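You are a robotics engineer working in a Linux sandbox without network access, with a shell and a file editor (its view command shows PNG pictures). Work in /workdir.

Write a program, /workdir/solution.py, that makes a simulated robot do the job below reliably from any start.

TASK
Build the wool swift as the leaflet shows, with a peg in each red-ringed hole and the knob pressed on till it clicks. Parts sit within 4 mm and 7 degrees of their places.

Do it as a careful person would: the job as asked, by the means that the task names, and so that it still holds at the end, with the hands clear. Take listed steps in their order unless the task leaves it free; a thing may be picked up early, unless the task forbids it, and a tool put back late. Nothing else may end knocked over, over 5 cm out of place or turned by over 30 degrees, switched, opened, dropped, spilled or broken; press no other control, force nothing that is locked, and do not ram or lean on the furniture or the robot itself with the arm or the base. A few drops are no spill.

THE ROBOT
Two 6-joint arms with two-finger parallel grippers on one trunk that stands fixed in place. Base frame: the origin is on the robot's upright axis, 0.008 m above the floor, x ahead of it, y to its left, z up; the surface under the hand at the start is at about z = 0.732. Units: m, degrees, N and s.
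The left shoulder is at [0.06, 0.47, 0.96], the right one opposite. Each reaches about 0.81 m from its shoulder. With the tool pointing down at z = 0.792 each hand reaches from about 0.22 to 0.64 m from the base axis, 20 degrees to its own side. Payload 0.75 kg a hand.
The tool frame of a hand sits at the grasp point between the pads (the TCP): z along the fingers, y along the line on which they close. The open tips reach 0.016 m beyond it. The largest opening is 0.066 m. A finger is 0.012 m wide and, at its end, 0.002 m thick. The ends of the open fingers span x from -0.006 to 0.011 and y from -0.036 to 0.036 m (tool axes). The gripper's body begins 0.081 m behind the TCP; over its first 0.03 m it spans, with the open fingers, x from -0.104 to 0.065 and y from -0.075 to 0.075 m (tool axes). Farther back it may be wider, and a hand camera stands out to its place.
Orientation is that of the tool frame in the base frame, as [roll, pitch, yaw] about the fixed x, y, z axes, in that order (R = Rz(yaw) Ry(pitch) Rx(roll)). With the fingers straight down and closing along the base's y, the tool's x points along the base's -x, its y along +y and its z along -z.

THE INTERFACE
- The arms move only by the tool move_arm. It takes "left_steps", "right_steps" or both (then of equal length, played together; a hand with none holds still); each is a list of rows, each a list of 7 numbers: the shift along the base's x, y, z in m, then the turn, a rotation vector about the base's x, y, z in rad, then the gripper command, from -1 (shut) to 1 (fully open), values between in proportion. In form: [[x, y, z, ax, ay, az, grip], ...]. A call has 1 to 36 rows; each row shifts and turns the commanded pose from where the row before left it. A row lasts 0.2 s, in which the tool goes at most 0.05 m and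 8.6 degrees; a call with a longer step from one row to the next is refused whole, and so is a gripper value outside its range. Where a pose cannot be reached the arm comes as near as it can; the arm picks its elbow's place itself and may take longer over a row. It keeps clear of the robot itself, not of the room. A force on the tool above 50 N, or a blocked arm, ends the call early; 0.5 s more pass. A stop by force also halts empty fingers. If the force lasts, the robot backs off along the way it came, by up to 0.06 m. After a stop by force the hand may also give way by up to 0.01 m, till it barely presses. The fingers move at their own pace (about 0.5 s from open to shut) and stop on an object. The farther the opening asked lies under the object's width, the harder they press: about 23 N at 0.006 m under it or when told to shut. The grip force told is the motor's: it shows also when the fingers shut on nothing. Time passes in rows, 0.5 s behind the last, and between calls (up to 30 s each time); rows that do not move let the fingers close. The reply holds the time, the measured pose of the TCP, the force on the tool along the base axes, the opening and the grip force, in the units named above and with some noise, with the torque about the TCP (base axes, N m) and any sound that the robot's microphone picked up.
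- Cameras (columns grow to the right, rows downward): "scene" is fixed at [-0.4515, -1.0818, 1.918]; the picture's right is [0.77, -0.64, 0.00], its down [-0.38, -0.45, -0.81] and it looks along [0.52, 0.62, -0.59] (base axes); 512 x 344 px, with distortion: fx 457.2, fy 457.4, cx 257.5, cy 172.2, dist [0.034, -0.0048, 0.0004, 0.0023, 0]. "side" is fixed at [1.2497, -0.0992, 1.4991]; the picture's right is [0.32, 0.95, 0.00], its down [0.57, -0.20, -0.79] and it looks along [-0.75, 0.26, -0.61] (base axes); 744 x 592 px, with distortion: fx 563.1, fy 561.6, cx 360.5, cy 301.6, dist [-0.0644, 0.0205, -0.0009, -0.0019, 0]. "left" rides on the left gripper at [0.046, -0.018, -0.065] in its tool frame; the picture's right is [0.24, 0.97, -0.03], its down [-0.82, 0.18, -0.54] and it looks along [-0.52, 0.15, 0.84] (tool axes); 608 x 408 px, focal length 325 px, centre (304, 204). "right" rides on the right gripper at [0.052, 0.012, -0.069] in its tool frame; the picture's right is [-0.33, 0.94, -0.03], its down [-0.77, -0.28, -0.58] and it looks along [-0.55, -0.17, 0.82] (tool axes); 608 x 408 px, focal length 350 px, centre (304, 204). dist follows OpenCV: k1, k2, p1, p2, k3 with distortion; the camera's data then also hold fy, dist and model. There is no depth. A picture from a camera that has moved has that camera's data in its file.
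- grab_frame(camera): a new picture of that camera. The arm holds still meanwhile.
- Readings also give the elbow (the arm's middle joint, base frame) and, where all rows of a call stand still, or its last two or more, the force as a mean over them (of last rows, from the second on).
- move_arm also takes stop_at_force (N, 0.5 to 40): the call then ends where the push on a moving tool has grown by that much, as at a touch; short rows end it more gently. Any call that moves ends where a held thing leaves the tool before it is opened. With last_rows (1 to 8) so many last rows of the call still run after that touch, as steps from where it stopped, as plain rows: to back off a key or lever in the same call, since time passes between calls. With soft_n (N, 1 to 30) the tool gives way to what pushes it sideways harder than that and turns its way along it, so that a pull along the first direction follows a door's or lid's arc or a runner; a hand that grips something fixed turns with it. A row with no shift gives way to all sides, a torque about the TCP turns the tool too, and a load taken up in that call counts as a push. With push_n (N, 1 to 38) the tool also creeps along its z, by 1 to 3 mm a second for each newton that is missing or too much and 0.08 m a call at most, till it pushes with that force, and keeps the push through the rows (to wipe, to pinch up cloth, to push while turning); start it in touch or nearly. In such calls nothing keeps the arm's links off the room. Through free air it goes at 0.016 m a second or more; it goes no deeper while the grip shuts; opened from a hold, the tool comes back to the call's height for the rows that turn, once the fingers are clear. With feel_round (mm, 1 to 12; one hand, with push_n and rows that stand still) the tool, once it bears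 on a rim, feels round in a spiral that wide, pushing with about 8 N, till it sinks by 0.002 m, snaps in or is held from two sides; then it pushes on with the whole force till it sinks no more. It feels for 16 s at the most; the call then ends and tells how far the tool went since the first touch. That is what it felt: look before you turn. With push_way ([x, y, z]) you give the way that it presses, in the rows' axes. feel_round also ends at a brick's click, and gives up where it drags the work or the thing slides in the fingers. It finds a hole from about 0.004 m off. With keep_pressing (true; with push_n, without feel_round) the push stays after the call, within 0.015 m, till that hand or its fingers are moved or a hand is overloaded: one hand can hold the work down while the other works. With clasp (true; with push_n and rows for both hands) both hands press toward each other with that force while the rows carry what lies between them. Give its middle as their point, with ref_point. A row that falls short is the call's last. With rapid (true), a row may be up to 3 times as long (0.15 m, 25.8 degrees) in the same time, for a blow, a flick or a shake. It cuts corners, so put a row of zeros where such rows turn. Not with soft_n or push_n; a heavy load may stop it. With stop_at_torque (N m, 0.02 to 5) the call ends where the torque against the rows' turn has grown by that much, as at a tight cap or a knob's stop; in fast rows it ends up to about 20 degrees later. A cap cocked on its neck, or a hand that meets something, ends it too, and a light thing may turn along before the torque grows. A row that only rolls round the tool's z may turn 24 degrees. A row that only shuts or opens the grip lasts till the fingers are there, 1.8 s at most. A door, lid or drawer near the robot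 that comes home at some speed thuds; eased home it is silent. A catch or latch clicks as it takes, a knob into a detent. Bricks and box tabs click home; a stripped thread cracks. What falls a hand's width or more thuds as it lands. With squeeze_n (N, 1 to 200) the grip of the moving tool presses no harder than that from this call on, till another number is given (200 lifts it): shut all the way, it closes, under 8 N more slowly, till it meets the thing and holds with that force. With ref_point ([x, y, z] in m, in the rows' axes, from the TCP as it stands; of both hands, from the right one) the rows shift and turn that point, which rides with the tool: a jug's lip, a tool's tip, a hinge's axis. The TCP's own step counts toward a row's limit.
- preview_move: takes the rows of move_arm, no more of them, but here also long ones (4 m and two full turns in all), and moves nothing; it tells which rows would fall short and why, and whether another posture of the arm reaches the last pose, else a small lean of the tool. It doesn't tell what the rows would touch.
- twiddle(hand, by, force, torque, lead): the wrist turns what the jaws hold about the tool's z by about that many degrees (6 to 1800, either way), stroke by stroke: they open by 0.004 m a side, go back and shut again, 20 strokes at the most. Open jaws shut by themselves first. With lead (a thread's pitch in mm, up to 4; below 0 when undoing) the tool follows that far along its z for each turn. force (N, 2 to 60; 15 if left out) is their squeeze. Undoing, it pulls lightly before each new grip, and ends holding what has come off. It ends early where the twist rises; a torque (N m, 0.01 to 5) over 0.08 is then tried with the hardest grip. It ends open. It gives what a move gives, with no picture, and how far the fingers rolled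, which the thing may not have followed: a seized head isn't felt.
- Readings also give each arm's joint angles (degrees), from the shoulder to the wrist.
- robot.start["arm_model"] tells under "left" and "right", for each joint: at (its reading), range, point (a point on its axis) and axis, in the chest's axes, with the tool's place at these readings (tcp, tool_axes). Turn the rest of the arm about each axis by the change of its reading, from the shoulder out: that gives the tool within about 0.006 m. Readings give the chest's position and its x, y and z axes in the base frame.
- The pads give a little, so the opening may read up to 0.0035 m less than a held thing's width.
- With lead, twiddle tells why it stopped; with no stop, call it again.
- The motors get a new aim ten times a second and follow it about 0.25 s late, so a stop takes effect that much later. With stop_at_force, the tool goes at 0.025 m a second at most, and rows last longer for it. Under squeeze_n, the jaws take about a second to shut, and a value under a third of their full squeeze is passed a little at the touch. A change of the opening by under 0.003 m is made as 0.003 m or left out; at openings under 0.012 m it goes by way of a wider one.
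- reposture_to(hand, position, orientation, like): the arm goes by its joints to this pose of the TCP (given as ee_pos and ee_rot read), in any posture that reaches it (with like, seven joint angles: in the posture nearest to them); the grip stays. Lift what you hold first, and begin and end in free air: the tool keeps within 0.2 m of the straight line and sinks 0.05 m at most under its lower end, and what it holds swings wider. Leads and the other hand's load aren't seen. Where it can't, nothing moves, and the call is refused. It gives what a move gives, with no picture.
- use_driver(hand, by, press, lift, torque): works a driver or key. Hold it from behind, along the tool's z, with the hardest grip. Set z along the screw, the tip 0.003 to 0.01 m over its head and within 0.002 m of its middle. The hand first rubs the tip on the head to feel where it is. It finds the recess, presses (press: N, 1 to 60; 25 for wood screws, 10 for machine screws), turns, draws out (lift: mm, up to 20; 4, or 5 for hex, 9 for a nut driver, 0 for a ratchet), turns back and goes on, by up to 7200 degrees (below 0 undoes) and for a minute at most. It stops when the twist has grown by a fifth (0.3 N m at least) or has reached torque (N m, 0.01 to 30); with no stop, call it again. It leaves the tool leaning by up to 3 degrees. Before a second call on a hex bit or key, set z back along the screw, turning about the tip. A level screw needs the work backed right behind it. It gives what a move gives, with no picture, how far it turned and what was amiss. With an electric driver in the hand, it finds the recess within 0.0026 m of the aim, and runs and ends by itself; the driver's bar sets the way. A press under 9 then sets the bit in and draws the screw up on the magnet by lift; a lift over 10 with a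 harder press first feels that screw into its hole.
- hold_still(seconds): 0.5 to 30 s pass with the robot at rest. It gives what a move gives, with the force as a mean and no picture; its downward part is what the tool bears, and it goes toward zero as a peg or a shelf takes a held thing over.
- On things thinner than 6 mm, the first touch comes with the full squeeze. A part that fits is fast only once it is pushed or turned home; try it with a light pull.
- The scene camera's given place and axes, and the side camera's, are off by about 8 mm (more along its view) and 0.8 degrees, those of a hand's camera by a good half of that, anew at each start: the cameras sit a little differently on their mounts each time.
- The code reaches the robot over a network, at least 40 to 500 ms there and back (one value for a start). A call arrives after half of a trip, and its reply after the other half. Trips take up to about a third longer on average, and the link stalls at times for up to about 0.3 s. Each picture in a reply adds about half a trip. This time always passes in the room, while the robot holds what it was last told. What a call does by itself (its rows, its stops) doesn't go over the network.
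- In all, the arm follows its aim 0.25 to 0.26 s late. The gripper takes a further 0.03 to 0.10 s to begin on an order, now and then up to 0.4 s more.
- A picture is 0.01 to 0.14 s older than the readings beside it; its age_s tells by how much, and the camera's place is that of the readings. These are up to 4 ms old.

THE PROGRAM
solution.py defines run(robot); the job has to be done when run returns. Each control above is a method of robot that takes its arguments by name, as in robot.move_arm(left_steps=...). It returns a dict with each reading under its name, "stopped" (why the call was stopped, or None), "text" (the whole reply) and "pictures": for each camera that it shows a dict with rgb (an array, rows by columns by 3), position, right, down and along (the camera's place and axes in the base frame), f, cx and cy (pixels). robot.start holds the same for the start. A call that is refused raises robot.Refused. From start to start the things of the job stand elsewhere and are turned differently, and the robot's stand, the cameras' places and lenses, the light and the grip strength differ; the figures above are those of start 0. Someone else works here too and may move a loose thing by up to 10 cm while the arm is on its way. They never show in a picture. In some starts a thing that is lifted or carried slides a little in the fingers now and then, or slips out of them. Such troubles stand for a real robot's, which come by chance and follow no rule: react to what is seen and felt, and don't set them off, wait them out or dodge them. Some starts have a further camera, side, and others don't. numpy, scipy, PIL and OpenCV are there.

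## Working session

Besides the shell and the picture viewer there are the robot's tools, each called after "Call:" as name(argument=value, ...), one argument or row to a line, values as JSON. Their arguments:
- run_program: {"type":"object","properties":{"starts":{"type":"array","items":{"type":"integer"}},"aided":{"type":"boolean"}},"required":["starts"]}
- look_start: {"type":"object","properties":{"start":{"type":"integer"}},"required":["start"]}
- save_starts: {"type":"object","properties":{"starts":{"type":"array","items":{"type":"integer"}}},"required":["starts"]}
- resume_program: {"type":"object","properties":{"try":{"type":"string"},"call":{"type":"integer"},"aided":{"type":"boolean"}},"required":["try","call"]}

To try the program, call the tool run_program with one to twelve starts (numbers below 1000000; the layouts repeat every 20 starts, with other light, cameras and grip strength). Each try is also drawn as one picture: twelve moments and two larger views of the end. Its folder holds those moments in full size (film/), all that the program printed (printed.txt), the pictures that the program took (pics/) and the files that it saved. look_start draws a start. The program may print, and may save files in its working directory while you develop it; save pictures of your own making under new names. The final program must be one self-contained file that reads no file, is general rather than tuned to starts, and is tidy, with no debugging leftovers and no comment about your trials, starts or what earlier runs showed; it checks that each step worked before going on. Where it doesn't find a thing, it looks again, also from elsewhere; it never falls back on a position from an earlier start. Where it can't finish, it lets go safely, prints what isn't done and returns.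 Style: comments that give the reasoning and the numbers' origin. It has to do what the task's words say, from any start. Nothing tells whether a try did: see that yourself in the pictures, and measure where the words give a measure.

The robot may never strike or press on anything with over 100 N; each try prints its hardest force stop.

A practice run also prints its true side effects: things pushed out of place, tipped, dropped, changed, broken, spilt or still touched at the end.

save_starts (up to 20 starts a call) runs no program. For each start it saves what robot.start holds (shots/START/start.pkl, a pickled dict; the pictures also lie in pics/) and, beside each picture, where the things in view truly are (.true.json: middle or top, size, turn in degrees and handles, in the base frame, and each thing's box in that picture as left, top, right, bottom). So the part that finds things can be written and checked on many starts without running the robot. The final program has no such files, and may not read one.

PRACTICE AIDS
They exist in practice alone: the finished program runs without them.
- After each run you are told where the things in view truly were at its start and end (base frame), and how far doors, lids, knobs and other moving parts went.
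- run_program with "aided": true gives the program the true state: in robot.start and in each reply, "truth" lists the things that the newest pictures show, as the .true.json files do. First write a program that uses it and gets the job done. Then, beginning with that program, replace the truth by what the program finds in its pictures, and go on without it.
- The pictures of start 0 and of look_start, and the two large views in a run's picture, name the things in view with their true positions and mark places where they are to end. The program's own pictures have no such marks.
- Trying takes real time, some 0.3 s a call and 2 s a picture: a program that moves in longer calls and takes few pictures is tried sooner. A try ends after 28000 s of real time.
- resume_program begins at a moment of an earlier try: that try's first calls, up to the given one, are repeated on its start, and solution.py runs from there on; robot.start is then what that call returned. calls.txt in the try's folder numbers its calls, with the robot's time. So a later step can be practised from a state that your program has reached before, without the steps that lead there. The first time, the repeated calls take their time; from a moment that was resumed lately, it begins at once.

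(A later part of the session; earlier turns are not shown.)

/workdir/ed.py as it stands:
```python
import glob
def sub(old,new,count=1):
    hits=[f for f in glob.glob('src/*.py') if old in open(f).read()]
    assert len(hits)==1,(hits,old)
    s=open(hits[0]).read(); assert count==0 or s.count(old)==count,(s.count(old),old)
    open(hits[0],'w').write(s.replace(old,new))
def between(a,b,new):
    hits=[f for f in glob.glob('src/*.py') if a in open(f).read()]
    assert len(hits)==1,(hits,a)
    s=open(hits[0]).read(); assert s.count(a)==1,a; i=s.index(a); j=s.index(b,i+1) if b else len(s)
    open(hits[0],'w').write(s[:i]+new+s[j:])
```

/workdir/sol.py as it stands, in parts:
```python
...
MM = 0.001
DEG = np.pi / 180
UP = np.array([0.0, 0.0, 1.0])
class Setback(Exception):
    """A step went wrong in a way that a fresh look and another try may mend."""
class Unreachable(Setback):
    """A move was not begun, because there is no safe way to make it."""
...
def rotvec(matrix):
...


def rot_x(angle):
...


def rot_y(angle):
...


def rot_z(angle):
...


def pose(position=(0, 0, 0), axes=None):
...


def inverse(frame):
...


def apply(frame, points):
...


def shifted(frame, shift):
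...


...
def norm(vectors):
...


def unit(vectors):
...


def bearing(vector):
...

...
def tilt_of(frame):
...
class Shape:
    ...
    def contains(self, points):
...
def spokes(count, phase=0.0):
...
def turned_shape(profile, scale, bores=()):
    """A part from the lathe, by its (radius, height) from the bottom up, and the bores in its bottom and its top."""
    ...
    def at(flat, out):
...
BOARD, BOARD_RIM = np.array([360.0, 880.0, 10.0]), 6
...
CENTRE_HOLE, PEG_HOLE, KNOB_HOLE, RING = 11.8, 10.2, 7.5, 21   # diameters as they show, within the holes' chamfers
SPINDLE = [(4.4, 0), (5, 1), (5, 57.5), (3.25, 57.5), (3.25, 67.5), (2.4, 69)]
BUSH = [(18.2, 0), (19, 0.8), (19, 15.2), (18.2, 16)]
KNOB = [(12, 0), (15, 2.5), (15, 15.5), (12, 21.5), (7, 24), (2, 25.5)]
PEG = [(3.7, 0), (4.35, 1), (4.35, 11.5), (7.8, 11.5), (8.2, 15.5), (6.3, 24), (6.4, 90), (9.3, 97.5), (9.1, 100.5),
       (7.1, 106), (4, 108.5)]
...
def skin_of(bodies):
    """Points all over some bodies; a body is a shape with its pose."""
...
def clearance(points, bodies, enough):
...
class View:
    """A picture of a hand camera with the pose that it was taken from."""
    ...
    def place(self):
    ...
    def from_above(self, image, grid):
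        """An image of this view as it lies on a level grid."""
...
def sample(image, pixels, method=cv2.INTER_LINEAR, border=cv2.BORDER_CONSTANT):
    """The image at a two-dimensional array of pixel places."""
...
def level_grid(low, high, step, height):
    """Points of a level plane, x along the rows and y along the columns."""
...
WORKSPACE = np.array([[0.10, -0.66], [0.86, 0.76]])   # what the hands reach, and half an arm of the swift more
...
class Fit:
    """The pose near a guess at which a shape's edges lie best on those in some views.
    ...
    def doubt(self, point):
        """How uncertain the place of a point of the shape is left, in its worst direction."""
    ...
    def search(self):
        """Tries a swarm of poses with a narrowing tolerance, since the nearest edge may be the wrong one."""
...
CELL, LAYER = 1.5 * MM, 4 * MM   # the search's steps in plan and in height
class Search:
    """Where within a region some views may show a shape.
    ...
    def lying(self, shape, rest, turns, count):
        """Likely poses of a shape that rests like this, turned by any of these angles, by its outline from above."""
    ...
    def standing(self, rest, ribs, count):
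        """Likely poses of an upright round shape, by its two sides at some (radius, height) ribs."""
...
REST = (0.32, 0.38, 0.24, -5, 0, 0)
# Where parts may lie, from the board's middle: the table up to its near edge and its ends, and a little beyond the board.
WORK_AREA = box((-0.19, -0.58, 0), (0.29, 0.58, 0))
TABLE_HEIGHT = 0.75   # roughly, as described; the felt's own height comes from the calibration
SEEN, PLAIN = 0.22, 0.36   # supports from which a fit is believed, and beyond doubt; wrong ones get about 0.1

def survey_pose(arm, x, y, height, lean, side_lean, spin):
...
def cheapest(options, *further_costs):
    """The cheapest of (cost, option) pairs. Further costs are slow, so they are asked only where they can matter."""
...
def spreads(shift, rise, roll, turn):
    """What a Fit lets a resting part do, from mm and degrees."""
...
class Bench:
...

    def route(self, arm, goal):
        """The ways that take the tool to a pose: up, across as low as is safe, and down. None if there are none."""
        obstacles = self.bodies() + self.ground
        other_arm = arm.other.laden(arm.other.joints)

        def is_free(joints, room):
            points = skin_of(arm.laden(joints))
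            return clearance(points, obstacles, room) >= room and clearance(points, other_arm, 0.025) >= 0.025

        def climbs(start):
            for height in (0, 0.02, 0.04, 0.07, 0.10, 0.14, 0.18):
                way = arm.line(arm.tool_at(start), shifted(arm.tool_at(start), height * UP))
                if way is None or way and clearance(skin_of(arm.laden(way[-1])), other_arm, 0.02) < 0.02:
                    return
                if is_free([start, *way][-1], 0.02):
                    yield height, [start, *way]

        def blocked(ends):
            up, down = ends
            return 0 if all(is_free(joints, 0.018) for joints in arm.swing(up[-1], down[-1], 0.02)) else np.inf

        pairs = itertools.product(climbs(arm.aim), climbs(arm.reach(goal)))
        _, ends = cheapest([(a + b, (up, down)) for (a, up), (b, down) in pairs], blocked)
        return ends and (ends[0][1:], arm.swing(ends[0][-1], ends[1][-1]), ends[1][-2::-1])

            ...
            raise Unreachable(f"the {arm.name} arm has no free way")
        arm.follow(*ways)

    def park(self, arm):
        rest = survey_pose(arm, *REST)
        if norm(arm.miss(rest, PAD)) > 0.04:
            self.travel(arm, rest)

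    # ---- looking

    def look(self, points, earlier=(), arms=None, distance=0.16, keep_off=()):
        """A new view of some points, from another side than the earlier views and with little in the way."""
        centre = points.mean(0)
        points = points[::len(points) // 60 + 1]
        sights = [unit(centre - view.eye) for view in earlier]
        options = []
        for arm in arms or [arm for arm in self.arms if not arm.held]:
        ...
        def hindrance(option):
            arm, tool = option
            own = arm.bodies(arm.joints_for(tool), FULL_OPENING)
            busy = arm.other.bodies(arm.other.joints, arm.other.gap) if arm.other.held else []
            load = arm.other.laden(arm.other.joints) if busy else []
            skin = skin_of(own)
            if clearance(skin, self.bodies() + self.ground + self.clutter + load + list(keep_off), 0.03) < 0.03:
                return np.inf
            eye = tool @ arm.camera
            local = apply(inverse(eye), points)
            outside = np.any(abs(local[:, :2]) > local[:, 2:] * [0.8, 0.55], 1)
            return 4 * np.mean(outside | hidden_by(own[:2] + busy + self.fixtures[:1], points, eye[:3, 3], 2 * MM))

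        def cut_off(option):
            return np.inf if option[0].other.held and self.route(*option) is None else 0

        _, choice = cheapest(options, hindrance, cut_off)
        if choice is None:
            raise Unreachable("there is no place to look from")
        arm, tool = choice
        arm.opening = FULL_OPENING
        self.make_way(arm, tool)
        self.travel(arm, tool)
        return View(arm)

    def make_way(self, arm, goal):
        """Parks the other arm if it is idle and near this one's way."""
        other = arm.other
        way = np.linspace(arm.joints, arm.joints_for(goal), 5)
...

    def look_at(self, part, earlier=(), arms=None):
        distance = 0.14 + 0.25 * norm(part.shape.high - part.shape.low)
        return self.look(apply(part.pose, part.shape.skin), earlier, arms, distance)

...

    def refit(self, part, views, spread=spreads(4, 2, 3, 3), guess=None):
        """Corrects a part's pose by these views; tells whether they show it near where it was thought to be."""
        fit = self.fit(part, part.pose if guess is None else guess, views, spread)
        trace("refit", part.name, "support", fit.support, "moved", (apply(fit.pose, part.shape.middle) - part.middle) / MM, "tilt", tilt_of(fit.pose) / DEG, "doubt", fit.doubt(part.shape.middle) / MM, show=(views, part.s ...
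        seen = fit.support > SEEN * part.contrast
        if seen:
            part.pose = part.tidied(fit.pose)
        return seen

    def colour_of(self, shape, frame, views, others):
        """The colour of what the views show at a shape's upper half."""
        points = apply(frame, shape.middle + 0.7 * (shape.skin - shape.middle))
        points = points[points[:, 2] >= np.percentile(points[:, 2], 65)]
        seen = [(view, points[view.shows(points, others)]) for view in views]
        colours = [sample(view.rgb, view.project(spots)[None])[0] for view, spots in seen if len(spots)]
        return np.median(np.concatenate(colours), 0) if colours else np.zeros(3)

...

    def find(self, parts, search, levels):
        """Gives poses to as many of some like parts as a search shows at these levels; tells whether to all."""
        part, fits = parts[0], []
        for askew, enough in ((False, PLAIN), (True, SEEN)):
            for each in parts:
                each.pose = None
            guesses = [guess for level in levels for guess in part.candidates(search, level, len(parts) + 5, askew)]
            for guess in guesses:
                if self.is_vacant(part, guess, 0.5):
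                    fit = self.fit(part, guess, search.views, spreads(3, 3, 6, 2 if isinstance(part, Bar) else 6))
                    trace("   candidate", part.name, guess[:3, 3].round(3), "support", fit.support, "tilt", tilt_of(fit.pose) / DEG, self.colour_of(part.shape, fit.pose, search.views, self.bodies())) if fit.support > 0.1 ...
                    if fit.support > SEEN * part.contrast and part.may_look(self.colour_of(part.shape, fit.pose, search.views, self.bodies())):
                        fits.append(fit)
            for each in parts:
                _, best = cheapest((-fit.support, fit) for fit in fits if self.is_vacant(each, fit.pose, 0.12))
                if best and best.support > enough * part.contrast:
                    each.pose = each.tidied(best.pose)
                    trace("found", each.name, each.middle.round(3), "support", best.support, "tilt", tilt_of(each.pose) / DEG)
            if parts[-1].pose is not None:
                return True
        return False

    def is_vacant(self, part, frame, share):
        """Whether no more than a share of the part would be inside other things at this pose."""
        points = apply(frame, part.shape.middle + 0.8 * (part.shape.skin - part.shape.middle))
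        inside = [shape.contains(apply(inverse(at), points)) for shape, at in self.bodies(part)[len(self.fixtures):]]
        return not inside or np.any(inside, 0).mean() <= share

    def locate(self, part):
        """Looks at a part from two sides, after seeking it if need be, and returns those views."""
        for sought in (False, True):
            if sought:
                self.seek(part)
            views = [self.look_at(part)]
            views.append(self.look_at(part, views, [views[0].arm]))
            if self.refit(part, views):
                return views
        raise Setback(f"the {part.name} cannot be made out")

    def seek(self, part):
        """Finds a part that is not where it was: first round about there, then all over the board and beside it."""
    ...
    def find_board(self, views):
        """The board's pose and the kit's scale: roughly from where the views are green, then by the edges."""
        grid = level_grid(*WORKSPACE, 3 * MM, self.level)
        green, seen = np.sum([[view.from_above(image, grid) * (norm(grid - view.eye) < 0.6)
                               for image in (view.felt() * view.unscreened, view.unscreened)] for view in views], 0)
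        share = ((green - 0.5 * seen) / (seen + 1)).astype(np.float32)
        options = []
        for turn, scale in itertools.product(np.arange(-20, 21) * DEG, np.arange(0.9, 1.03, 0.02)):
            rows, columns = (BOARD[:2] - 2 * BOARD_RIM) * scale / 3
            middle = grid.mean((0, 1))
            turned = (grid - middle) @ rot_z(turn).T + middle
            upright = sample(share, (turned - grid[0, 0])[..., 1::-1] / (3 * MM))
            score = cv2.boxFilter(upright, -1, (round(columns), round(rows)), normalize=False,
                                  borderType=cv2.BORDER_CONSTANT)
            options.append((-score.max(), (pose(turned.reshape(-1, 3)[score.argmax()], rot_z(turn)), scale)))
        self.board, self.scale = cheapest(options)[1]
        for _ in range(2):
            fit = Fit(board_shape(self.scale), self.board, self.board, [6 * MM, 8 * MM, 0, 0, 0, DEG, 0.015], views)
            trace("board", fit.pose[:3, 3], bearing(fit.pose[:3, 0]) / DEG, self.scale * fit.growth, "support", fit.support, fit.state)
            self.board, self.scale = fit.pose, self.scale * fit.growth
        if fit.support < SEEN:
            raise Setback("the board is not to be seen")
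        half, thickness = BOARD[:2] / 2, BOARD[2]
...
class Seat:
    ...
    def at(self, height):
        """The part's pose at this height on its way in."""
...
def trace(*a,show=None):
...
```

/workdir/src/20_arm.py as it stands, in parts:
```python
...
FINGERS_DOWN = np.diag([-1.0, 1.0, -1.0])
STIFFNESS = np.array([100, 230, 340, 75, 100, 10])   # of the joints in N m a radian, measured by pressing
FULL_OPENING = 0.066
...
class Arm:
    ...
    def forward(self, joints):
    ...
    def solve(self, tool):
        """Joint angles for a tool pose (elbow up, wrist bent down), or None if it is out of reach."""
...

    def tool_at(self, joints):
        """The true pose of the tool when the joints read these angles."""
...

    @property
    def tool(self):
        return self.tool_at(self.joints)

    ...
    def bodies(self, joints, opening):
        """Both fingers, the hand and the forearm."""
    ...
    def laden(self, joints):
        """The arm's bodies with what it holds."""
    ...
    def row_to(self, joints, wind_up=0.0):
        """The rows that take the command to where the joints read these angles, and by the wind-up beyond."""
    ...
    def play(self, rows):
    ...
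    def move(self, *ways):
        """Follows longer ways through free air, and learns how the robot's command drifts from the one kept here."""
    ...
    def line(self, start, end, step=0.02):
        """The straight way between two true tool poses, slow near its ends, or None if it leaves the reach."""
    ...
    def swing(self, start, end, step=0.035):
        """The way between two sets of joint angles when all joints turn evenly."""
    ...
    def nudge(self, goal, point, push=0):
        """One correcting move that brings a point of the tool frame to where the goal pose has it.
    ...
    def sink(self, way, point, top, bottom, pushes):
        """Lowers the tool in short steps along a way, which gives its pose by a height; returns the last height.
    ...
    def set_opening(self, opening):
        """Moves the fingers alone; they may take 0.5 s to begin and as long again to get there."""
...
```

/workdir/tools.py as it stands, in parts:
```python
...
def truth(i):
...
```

```bash
cd /workdir
cat > e5.py <<'E'
from ed import *
between('''        Measured on this robot: gravity''','''    def row_to''','''        Measured on this robot: gravity pulls shoulder, elbow and wrist below their command. Friction leaves the
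        heavy joints a dead band on either side, which at the shoulder grows with the reach (2.3 degrees at 0.55 m).
        """
        reach = norm(self.forward(joints)[:2, 3] - self.shoulder[:2])
        band = np.clip(3.0 * (reach - 0.22), 0.2, 1.1)
        sag = np.array([0, 0.2 - band, -0.42, 0, -0.35, 0])
        return (sag + self.heading * np.array([0.08, band, 0.15, 0, 0, 0.1])) * DEG

''')
between('''    def nudge(''','''    def sink(''','''    def nudge(self, goal, point, push=0, fine=False):
        """One correcting move that brings a point of the tool frame to where the goal pose has it.

        After any move the light joints come to rest some 0.2 degrees off by chance, so not all six coordinates
        can be met. What counts is the point's place in plan; its height and the tool's turn count less.
        A fine move does without the shoulder, and slackens its command so that it does not creep.
        For a push (N) straight down, each joint is wound up by its share of it: merely aiming lower would drag
        the work outward, since the joints are unequally stiff.
        """
        def error(tool):
            return np.r_[apply(goal, point) - apply(tool, point), rotvec(goal[:3, :3] @ tool[:3, :3].T)]

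        now = error(self.tool)
        slope = np.array([now - error(self.tool_at(self.joints + d)) for d in 1e-4 * np.eye(6)]).T / 1e-4
        if fine:
            slope[:, 1] = self.heading[1] = 0
        weighted = slope.T / np.array([0.3 * MM, 0.3 * MM, 0.6 * MM, 0.8 * DEG, 0.8 * DEG, 0.8 * DEG]) ** 2
        cure = np.linalg.solve(weighted @ slope + np.eye(6) / DEG ** 2, weighted)
        # What the last move left undone is partly chance and partly a lasting error: learn a third of it,
        # but not the height that the work holds the tool at.
        undone = np.clip(self.aim - self.joints, -DEG, DEG)
        self.trim += (undone - cure[:, 2] * (slope[2] @ undone) if push else undone) / 3
        self.trim = np.clip(self.trim, -1.5 * DEG, 1.5 * DEG)   # or a blocked hand would press ever harder
        self.aim = self.joints.copy()
        self.play(self.row_to(self.joints + cure @ now, -push * slope[2] / STIFFNESS))

    def settle(self, goal, point, within, height_within=1.5 * MM, tries=10, fine=False):
        """Nudges the tool till the point is at its place."""
        for _ in range(tries):
            miss = self.miss(goal, point)
            if norm(miss[:2]) < within and abs(miss[2]) < height_within:
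                break
            self.nudge(goal, point, fine=fine and norm(miss) < 5 * MM)

''')
E
python e5.py
cat > src/50_part.py <<'E'
# ---------------------------------------------------------------- the kit

PAD = np.array([2.5, 0, 7]) * MM   # the middle of the fingers' pads in the tool frame


def grip_at(point, lean, bite=0.0):
    """The tool's pose in a part's frame: pads at a point or a bite short of it, leaning about the part's y."""
    return pose(point, rot_y(-lean) @ FINGERS_DOWN) @ pose(-PAD - bite * UP)


def resting(shape, axes, level):
    """The pose at which a shape, turned like this, rests on a level with its middle over the origin."""
    lowest = (shape.corners @ axes[2]).min()
    return pose([*-axes[:2] @ shape.middle, level - lowest], axes)


class Part:
    """A part of the kit. Its frame has z up as it sits in the swift, from the middle of its underside."""

    contrast = 1.0   # how plainly its edges show, against wood's

    def __init__(self, name, shape, width):
        self.name, self.shape = name, shape
        self.width = width                   # between the fingers
        self.girth, self.height = 2 * shape.high[1], shape.high[2]
        self.pose = None
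        self.holders = []                    # the poses at which the board has a holder for it
        self.mounted = False
        self.takes = []                      # the tool poses that it has been reached for with
        self.setbacks = 0

    @property
    def body(self):
        return self.shape, self.pose

    @property
    def middle(self):
        return apply(self.pose, self.shape.middle)

    def lookalikes(self):
        """The poses that only a close look tells from its supposed one."""
        return [self.pose]

    def withdrawn(self, tool, grip):
        """A tool pose moved back along the fingers till their tips are 24 mm clear of the part."""
        points = apply(inverse(grip), self.shape.skin)
        between = points[abs(points[:, 0] - PAD[0]) < 0.026]
        return tool @ pose((between[:, 2].min() - 0.04) * UP)


class Bar(Part):
    """A foot or an arm."""

    slant = 0.6   # the sine of how far from level the fingers may close on it

    def __init__(self, name, size, notch_up, scale, holes=()):
        self.make_shape = functools.partial(bar_shape, size, notch_up, scale, holes)
        super().__init__(name, self.make_shape(), size[1] * scale * MM)

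    def equivalents(self, frame):
        """The frames that put it at the very same place."""
        return [frame, frame @ pose(axes=rot_z(np.pi))]

    def attitudes(self):
        """How it may be laid down on the way to its seat."""
        return [np.eye(3)]

    def grips(self):
        """Costs and grips: as near the middle as the crossing bar lets the fingers be."""
        for beside, side, lean in itertools.product((16, 26, 45), (-1, 1), range(-40, 41, 10)):
            point = [side * (self.width / 2 + beside * MM), 0, self.height / 2 + 4 * MM]
            yield (beside / 30) ** 2 + (lean / 45) ** 2, grip_at(point, lean * DEG)

    def candidates(self, search, level, count, askew):
        """Likely poses on a level: flat, or askew, as when one side rests on the board's edge."""
        turns = np.arange(0, np.pi, 4.5 * MM / self.shape.high[0])
        return [frame for roll in ((-26, -13, 13, 26) if askew else (0,))
                for frame in search.lying(self.shape, resting(self.shape, rot_x(roll * DEG), level), turns, count)]

    def may_look(self, colour):
        """Wood is warm in colour or burnt out to white, never green."""
        red, green, blue = colour
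        return red > 0.97 * green and red > blue


class Round(Part):
    """A part from the lathe, with the heights in mm at which it may be gripped, the best first."""

    slant = 0.2
    profile, grip_heights, bores = [], [], ()

    def __init__(self, name, scale):
        self.radii, self.heights = np.transpose(self.profile) * scale * MM
        shape = turned_shape(self.profile, scale, self.bores)
        super().__init__(name, shape, 2 * self.radius_at(self.grip_heights[0] * MM))

    def radius_at(self, height):
        return np.interp(height, self.heights, self.radii)

    def equivalents(self, frame):
        level = bearing(frame[2, :2])   # the turn that makes y level
        return [frame @ pose(axes=rot_z(level + turn * DEG)) for turn in range(0, 360, 15)]

    def attitudes(self):
        return [np.eye(3), rot_y(np.pi / 2)]

    def grips(self):
        """Costs and grips. A little lean shows the part's tip to the camera; a rod that lies takes fingertips."""
        upright = tilt_of(self.pose) < 30 * DEG
        bites, leans = ((0,), range(-60, 61, 5)) if upright else ((0, 5, 8.5), range(-180, 180, 5))
        for (rank, height), bite, lean in itertools.product(enumerate(self.grip_heights), bites, leans):
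            cost = 0.2 * rank + 0.2 * bite + min(((lean - 15) / 45) ** 2, 3)
            yield cost, grip_at(height * MM * UP, lean * DEG, bite * MM)

    def candidates(self, search, level, count, askew):
        """Likely poses on a level: upright, by its top or its sides, or askew, which is on its side."""
        if askew:
            turns = np.arange(0, 2 * np.pi, 6 * MM / self.height)
            return search.lying(self.shape, resting(self.shape, rot_y(np.pi / 2), level), turns, count)
        ribs = [(self.radius_at(z), z) for z in self.height * np.array([0.38, 0.5, 0.62, 0.78, 0.92])]
        return (search.lying(self.shape, pose(level * UP), [0], count)
                + search.standing(pose(level * UP), ribs[:5 if self.height > 2 * self.width else 3], count))


class Spindle(Round):
    profile, grip_heights = SPINDLE, [44]
    contrast = 0.75   # it mirrors the felt

    def may_look(self, colour):
        return min(colour) > 0.6 * max(colour) and 45 < min(colour) < 215


class Bush(Round):
    profile, grip_heights, bores = BUSH, [13.5, 8], (CENTRE_HOLE, CENTRE_HOLE)

    def may_look(self, colour):
        return min(colour) > 0.6 * max(colour)


class Knob(Round):
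    profile, grip_heights, bores = KNOB, [14, 9], (KNOB_HOLE,)

    def may_look(self, colour):
        return colour[0] > 1.5 * max(colour[1:])

    def lookalikes(self):
        """From afar it is a red ball, whether it stands, lies on its side or rests on its dome."""
        return [pose(self.middle, rot_z(turn * DEG) @ rot_y(tilt * DEG)) @ pose(-self.shape.middle)
                for tilt, step in ((0, 360), (90, 20), (125, 30), (155, 60), (180, 360)) for turn in range(0, 360, step)]


class Peg(Round):
    profile, grip_heights = PEG, [50, 62, 74]

    def may_look(self, colour):
        red, green, blue = colour
        return red > 1.1 * blue and 0.58 * red < green < 1.03 * red


E
cat > e6.py <<'E'
from ed import *
sub('''# Where parts may lie, from the board's middle: the table up to its near edge and its ends, and a little beyond the board.
''','''# Where parts may lie, from the board's middle: up to the table's near edge and its ends, and a little beyond the board.
''')
sub('''SEEN, PLAIN = ''','''ROOM = 0.02           # kept from all things on the way: the arm was found to stray by 4 mm, and 16 at the most
SEEN, PLAIN = ''')
between('''    def route(self''','''    # ---- looking''','''    def route(self, arm, goal, other_joints):
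        """The ways that take the tool to a pose: straight out into free air, across, and straight in; or None."""
        obstacles, other_arm = self.bodies() + self.ground, arm.other.laden(other_joints)

        def room(joints):
            points = skin_of(arm.laden(joints))
            return min(clearance(points, obstacles, 2 * ROOM), clearance(points, other_arm, 2 * ROOM) - 0.01)

        def exits(start):
            tool, least = arm.tool_at(start), min(room(start) - 2 * MM, ROOM)
            if room(start) > ROOM:
                yield 0, [start]
            home = unit(survey_pose(arm, *REST)[:3, 3] - tool[:3, 3])
            for toll, direction in ((1, UP), (1.3, -tool[:3, 2]), (1.5, unit(UP + home)), (1.7, home)):
                for distance in (0.02, 0.04, 0.07, 0.11, 0.17):
                    way = arm.line(tool, shifted(tool, distance * direction))
                    if not way or min(map(room, way[-4:])) < least:
                        break
                    if room(way[-1]) > ROOM:
                        yield toll * distance, [start, *way]

        def blocked(ends):
            across = arm.swing(ends[0][-1], ends[1][-1], 0.02)
            return 0 if all(room(joints) > 0.9 * ROOM for joints in across[2::4] + across) else np.inf

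        pairs = itertools.product(exits(arm.aim), exits(arm.reach(goal)))
        _, ends = cheapest([(a + b, (out, back)) for (a, out), (b, back) in pairs], blocked)
        return ends and (ends[0][1:], arm.swing(ends[0][-1], ends[1][-1]), ends[1][-2::-1])

    def travel(self, arm, goal, has_priority=True):
        """Takes the tool to a pose; the other arm is parked first if it is in the way."""
        ways = self.route(arm, goal, arm.other.joints)
        if ways is None and has_priority:
            self.park(arm.other, has_priority=False)
            ways = self.route(arm, goal, arm.other.joints)
        if ways is None:
            raise Unreachable(f"the {arm.name} arm has no free way")
        arm.move(*ways)

    def park(self, arm, has_priority=True):
        rest = survey_pose(arm, *REST)
        if norm(arm.miss(rest, PAD)) > 0.04:
            self.travel(arm, rest, has_priority)

''')
between('''        def cut_off(option):''','''    def look_at(''','''        def cut_off(option):
            other = option[0].other
            stance = other.joints if other.held else other.reach(survey_pose(other, *REST))
            return np.inf if self.route(*option, stance) is None else 0

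        _, choice = cheapest(sorted(options, key=lambda pair: pair[0])[:500], hindrance, cut_off)
        if choice is None:
            raise Unreachable("there is no place to look from")
        arm, tool = choice
        self.travel(arm, tool)
        if arm.opening < FULL_OPENING:
            arm.set_opening(FULL_OPENING)
        return View(arm)

''')
sub("clearance(skin, self.bodies() + self.ground + self.clutter + load + list(keep_off), 0.03) < 0.03:","clearance(skin, self.bodies() + self.ground + self.clutter + load + list(keep_off), 0.033) < 0.033:")
between('''    def refit(self''','''    def colour_of''','''    def refit(self, part, views, spread=spreads(4, 2, 3, 3), guesses=()):
        """Corrects a part's pose by these views; tells whether they show it near its supposed pose or a guess."""
        fits = [self.fit(part, guess, views, spread) for guess in guesses or [part.pose]]
        fit = max(fits, key=lambda each: each.support)
        trace("refit", part.name, "support", fit.support, "moved", (apply(fit.pose, part.shape.middle) - part.middle) / MM, "tilt", tilt_of(fit.pose) / DEG, "doubt", fit.doubt(part.shape.middle) / MM, show=(views, part.shape, fit.pose))
        seen = fit.support > SEEN * part.contrast
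        if seen:
            part.pose = fit.pose
        return seen

''')
between('''    def find(self''','''    @property
    def table''','''    def find(self, parts, search, levels):
        """Gives poses to as many of some like parts as a search shows at these levels; tells whether to all."""
        part, fits = parts[0], []
        for askew, enough in ((False, PLAIN), (True, SEEN)):
            for each in parts:
                each.pose = None
            guesses = [guess for level in levels for guess in part.candidates(search, level, len(parts) + 5, askew)]
            for guess in guesses + ([] if askew else part.holders):
                if self.is_vacant(part, guess, 0.5):
                    fit = self.fit(part, guess, search.views, spreads(3, 3, 6, 2 if isinstance(part, Bar) else 6))
                    trace("   candidate", part.name, guess[:3, 3].round(3), "support", fit.support, "tilt", tilt_of(fit.pose) / DEG, self.colour_of(part.shape, fit.pose, search.views, self.bodies()), self.is_likely(part, fit)) if fit.support > 0.15 else 0
                    if fit.support > SEEN * part.contrast and self.is_likely(part, fit):
                        fits.append(fit)
            for each in parts:
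                _, best = cheapest((-fit.support, fit) for fit in fits if self.is_vacant(each, fit.pose, 0.12))
                if best and best.support > enough * part.contrast:
                    each.pose = best.pose
                    trace("found", each.name, each.middle.round(3), "support", best.support, "tilt", tilt_of(each.pose) / DEG)
            if parts[-1].pose is not None:
                return True
        return False

    def is_vacant(self, part, frame, share):
        """Whether no more than a share of the part would be inside other parts at this pose."""
        points = apply(frame, part.shape.middle + 0.8 * (part.shape.skin - part.shape.middle))
        inside = [shape.contains(apply(inverse(at), points)) for shape, at in self.bodies(part)[len(self.fixtures):]]
        return not inside or np.any(inside, 0).mean() <= share

    def is_likely(self, part, fit):
        """Whether a fit has the part's colour, and is not sunk into the ground."""
        return (clearance(apply(fit.pose, part.shape.skin), self.ground, MM) > -3.5 * MM
                and part.may_look(self.colour_of(part.shape, fit.pose, fit.views, self.bodies())))

    def recognise(self, part, views):
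        """Adds two close views of where a part is thought to be; tells whether they show it."""
        views.append(self.look_at(part, views[-1:]))
        views.append(self.look_at(part, views[-1:], [views[-1].arm]))
        turning = 3 if isinstance(part, Bar) else 6
        return self.refit(part, views[-2:], spreads(4, 2, turning, turning), part.lookalikes())

    def locate(self, part):
        """Returns two close views of a part. If it is gone, it is sought round about there, then all over the table."""
        views, last = [], part.pose
        if last is not None and self.recognise(part, views):
            return views
        # It may lie on the table, on the felt, or on any bar.
        tops = [each.pose[2, 3] + each.height for each in self.parts if isinstance(each, Bar) and each.mounted]
        levels = [self.level, self.table, *np.unique(np.rint(np.array([self.level + 0.021, *tops]) / LAYER)) * LAYER]
        everywhere = [apply(self.board, [x, y, 0]) for x, ys in ((-0.09, (-0.46, 0.46)), (0.12, (0.46, -0.46)))
                      for y in np.linspace(*ys, 7)]
        rounds = [everywhere] if last is None else [[*part.middle[:2], self.level] + 0.07 * spokes(5), everywhere]
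        for spots in rounds:
            for spot in spots:
                with contextlib.suppress(Unreachable):
                    views.append(self.look(spot + 0.08 * spokes(12), views[-2:], distance=0.25))
            for _ in range(2):   # the close views of a false find rule it out the second time
                if not self.find([part], Search(list(views), apply(self.board, WORK_AREA)), levels):
                    break
                with contextlib.suppress(Unreachable):
                    if self.recognise(part, views):
                        return views[-2:]
            part.pose = last
        raise Setback(f"the {part.name} is nowhere to be seen")

''')
between('''        """The board's pose and the kit's scale''','''        for _ in range(2):
            fit = Fit(board_shape''','''        """The board's pose and the kit's scale: roughly from where the green ends, then by the edges."""
        def green_within(image, size):
            rows, columns = 2 * np.rint(size / 6).astype(int) + 1
            return cv2.boxFilter(image, -1, (columns, rows), normalize=False, borderType=cv2.BORDER_CONSTANT)

        grid = level_grid(*WORKSPACE, 3 * MM, self.level)
        green, seen = np.sum([[view.from_above(image, grid) * (norm(grid - view.eye) < 0.6)
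                               for image in (view.felt() * view.unscreened, view.unscreened)] for view in views], 0)
        share, middle = np.minimum(green / (seen + 1), 0.5), grid.mean((0, 1))
        options = []
        for turn in np.arange(-20, 21) * DEG:
            turned = (grid - middle) @ rot_z(turn).T + middle
            upright = sample(share, (turned - grid[0, 0])[..., 1::-1] / (3 * MM))
            for scale in np.arange(0.86, 1.1, 0.01):
                felt = (BOARD[:2] - 2 * BOARD_RIM) * scale
                inner, exact, outer = [green_within(upright, felt + border) for border in (-30, 0, 30)]
                score = (exact - inner) - (outer - exact)
                options.append((-score.max(), (pose(turned.reshape(-1, 3)[score.argmax()], rot_z(turn)), scale)))
        self.board, self.scale = cheapest(options)[1]
''')
E
python e6.py
python - <<'E'
from tools import *
import numpy as np
P=[];Sp=[]
for i in range(20):
    T=truth(i); b=[t for t in T if 'board' in t['name']][0]; s=b['size'][0]/.88; a=np.radians(b['yaw']+90); R=np.array([[np.cos(a),np.sin(a)],[-np.sin(a),np.cos(a)]])
    for t in T:
        if 'peg' in t['name']: P.append(np.r_[R@(np.array(t['centre'][:2])-b['centre'][:2]),t['foot_top_z'][0]-b['foot_top_z'][0]]/s*1e3)
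        if 'spindle' in t['name']: Sp.append(np.r_[R@(np.array(t['centre'][:2])-b['centre'][:2]),t['foot_top_z'][0]-b['foot_top_z'][0]]/s*1e3)
P=np.array(P); print(np.median(Sp,0), [i for i,p in enumerate(Sp) if np.linalg.norm(p-np.median(Sp,0))>8])
for c in((42,-268),(119,-268),(42,-335),(119,-335)):
    m=np.linalg.norm(P[:,:2]-np.array(c)/.959,axis=1)<8; print(m.sum(),np.median(P[m],0))
E
```

```text
[ -76.45307315 -254.87214551   10.07468066] [1, 2, 3, 6, 7, 8, 9, 15, 17]
18 [  44.25228716 -280.14201183   11.07587736]
19 [ 123.92899408 -280.23023509   11.01251422]
20 [  43.90802477 -349.91953714   11.01878558]
18 [ 124.04068648 -350.4514028    10.91166252]
```

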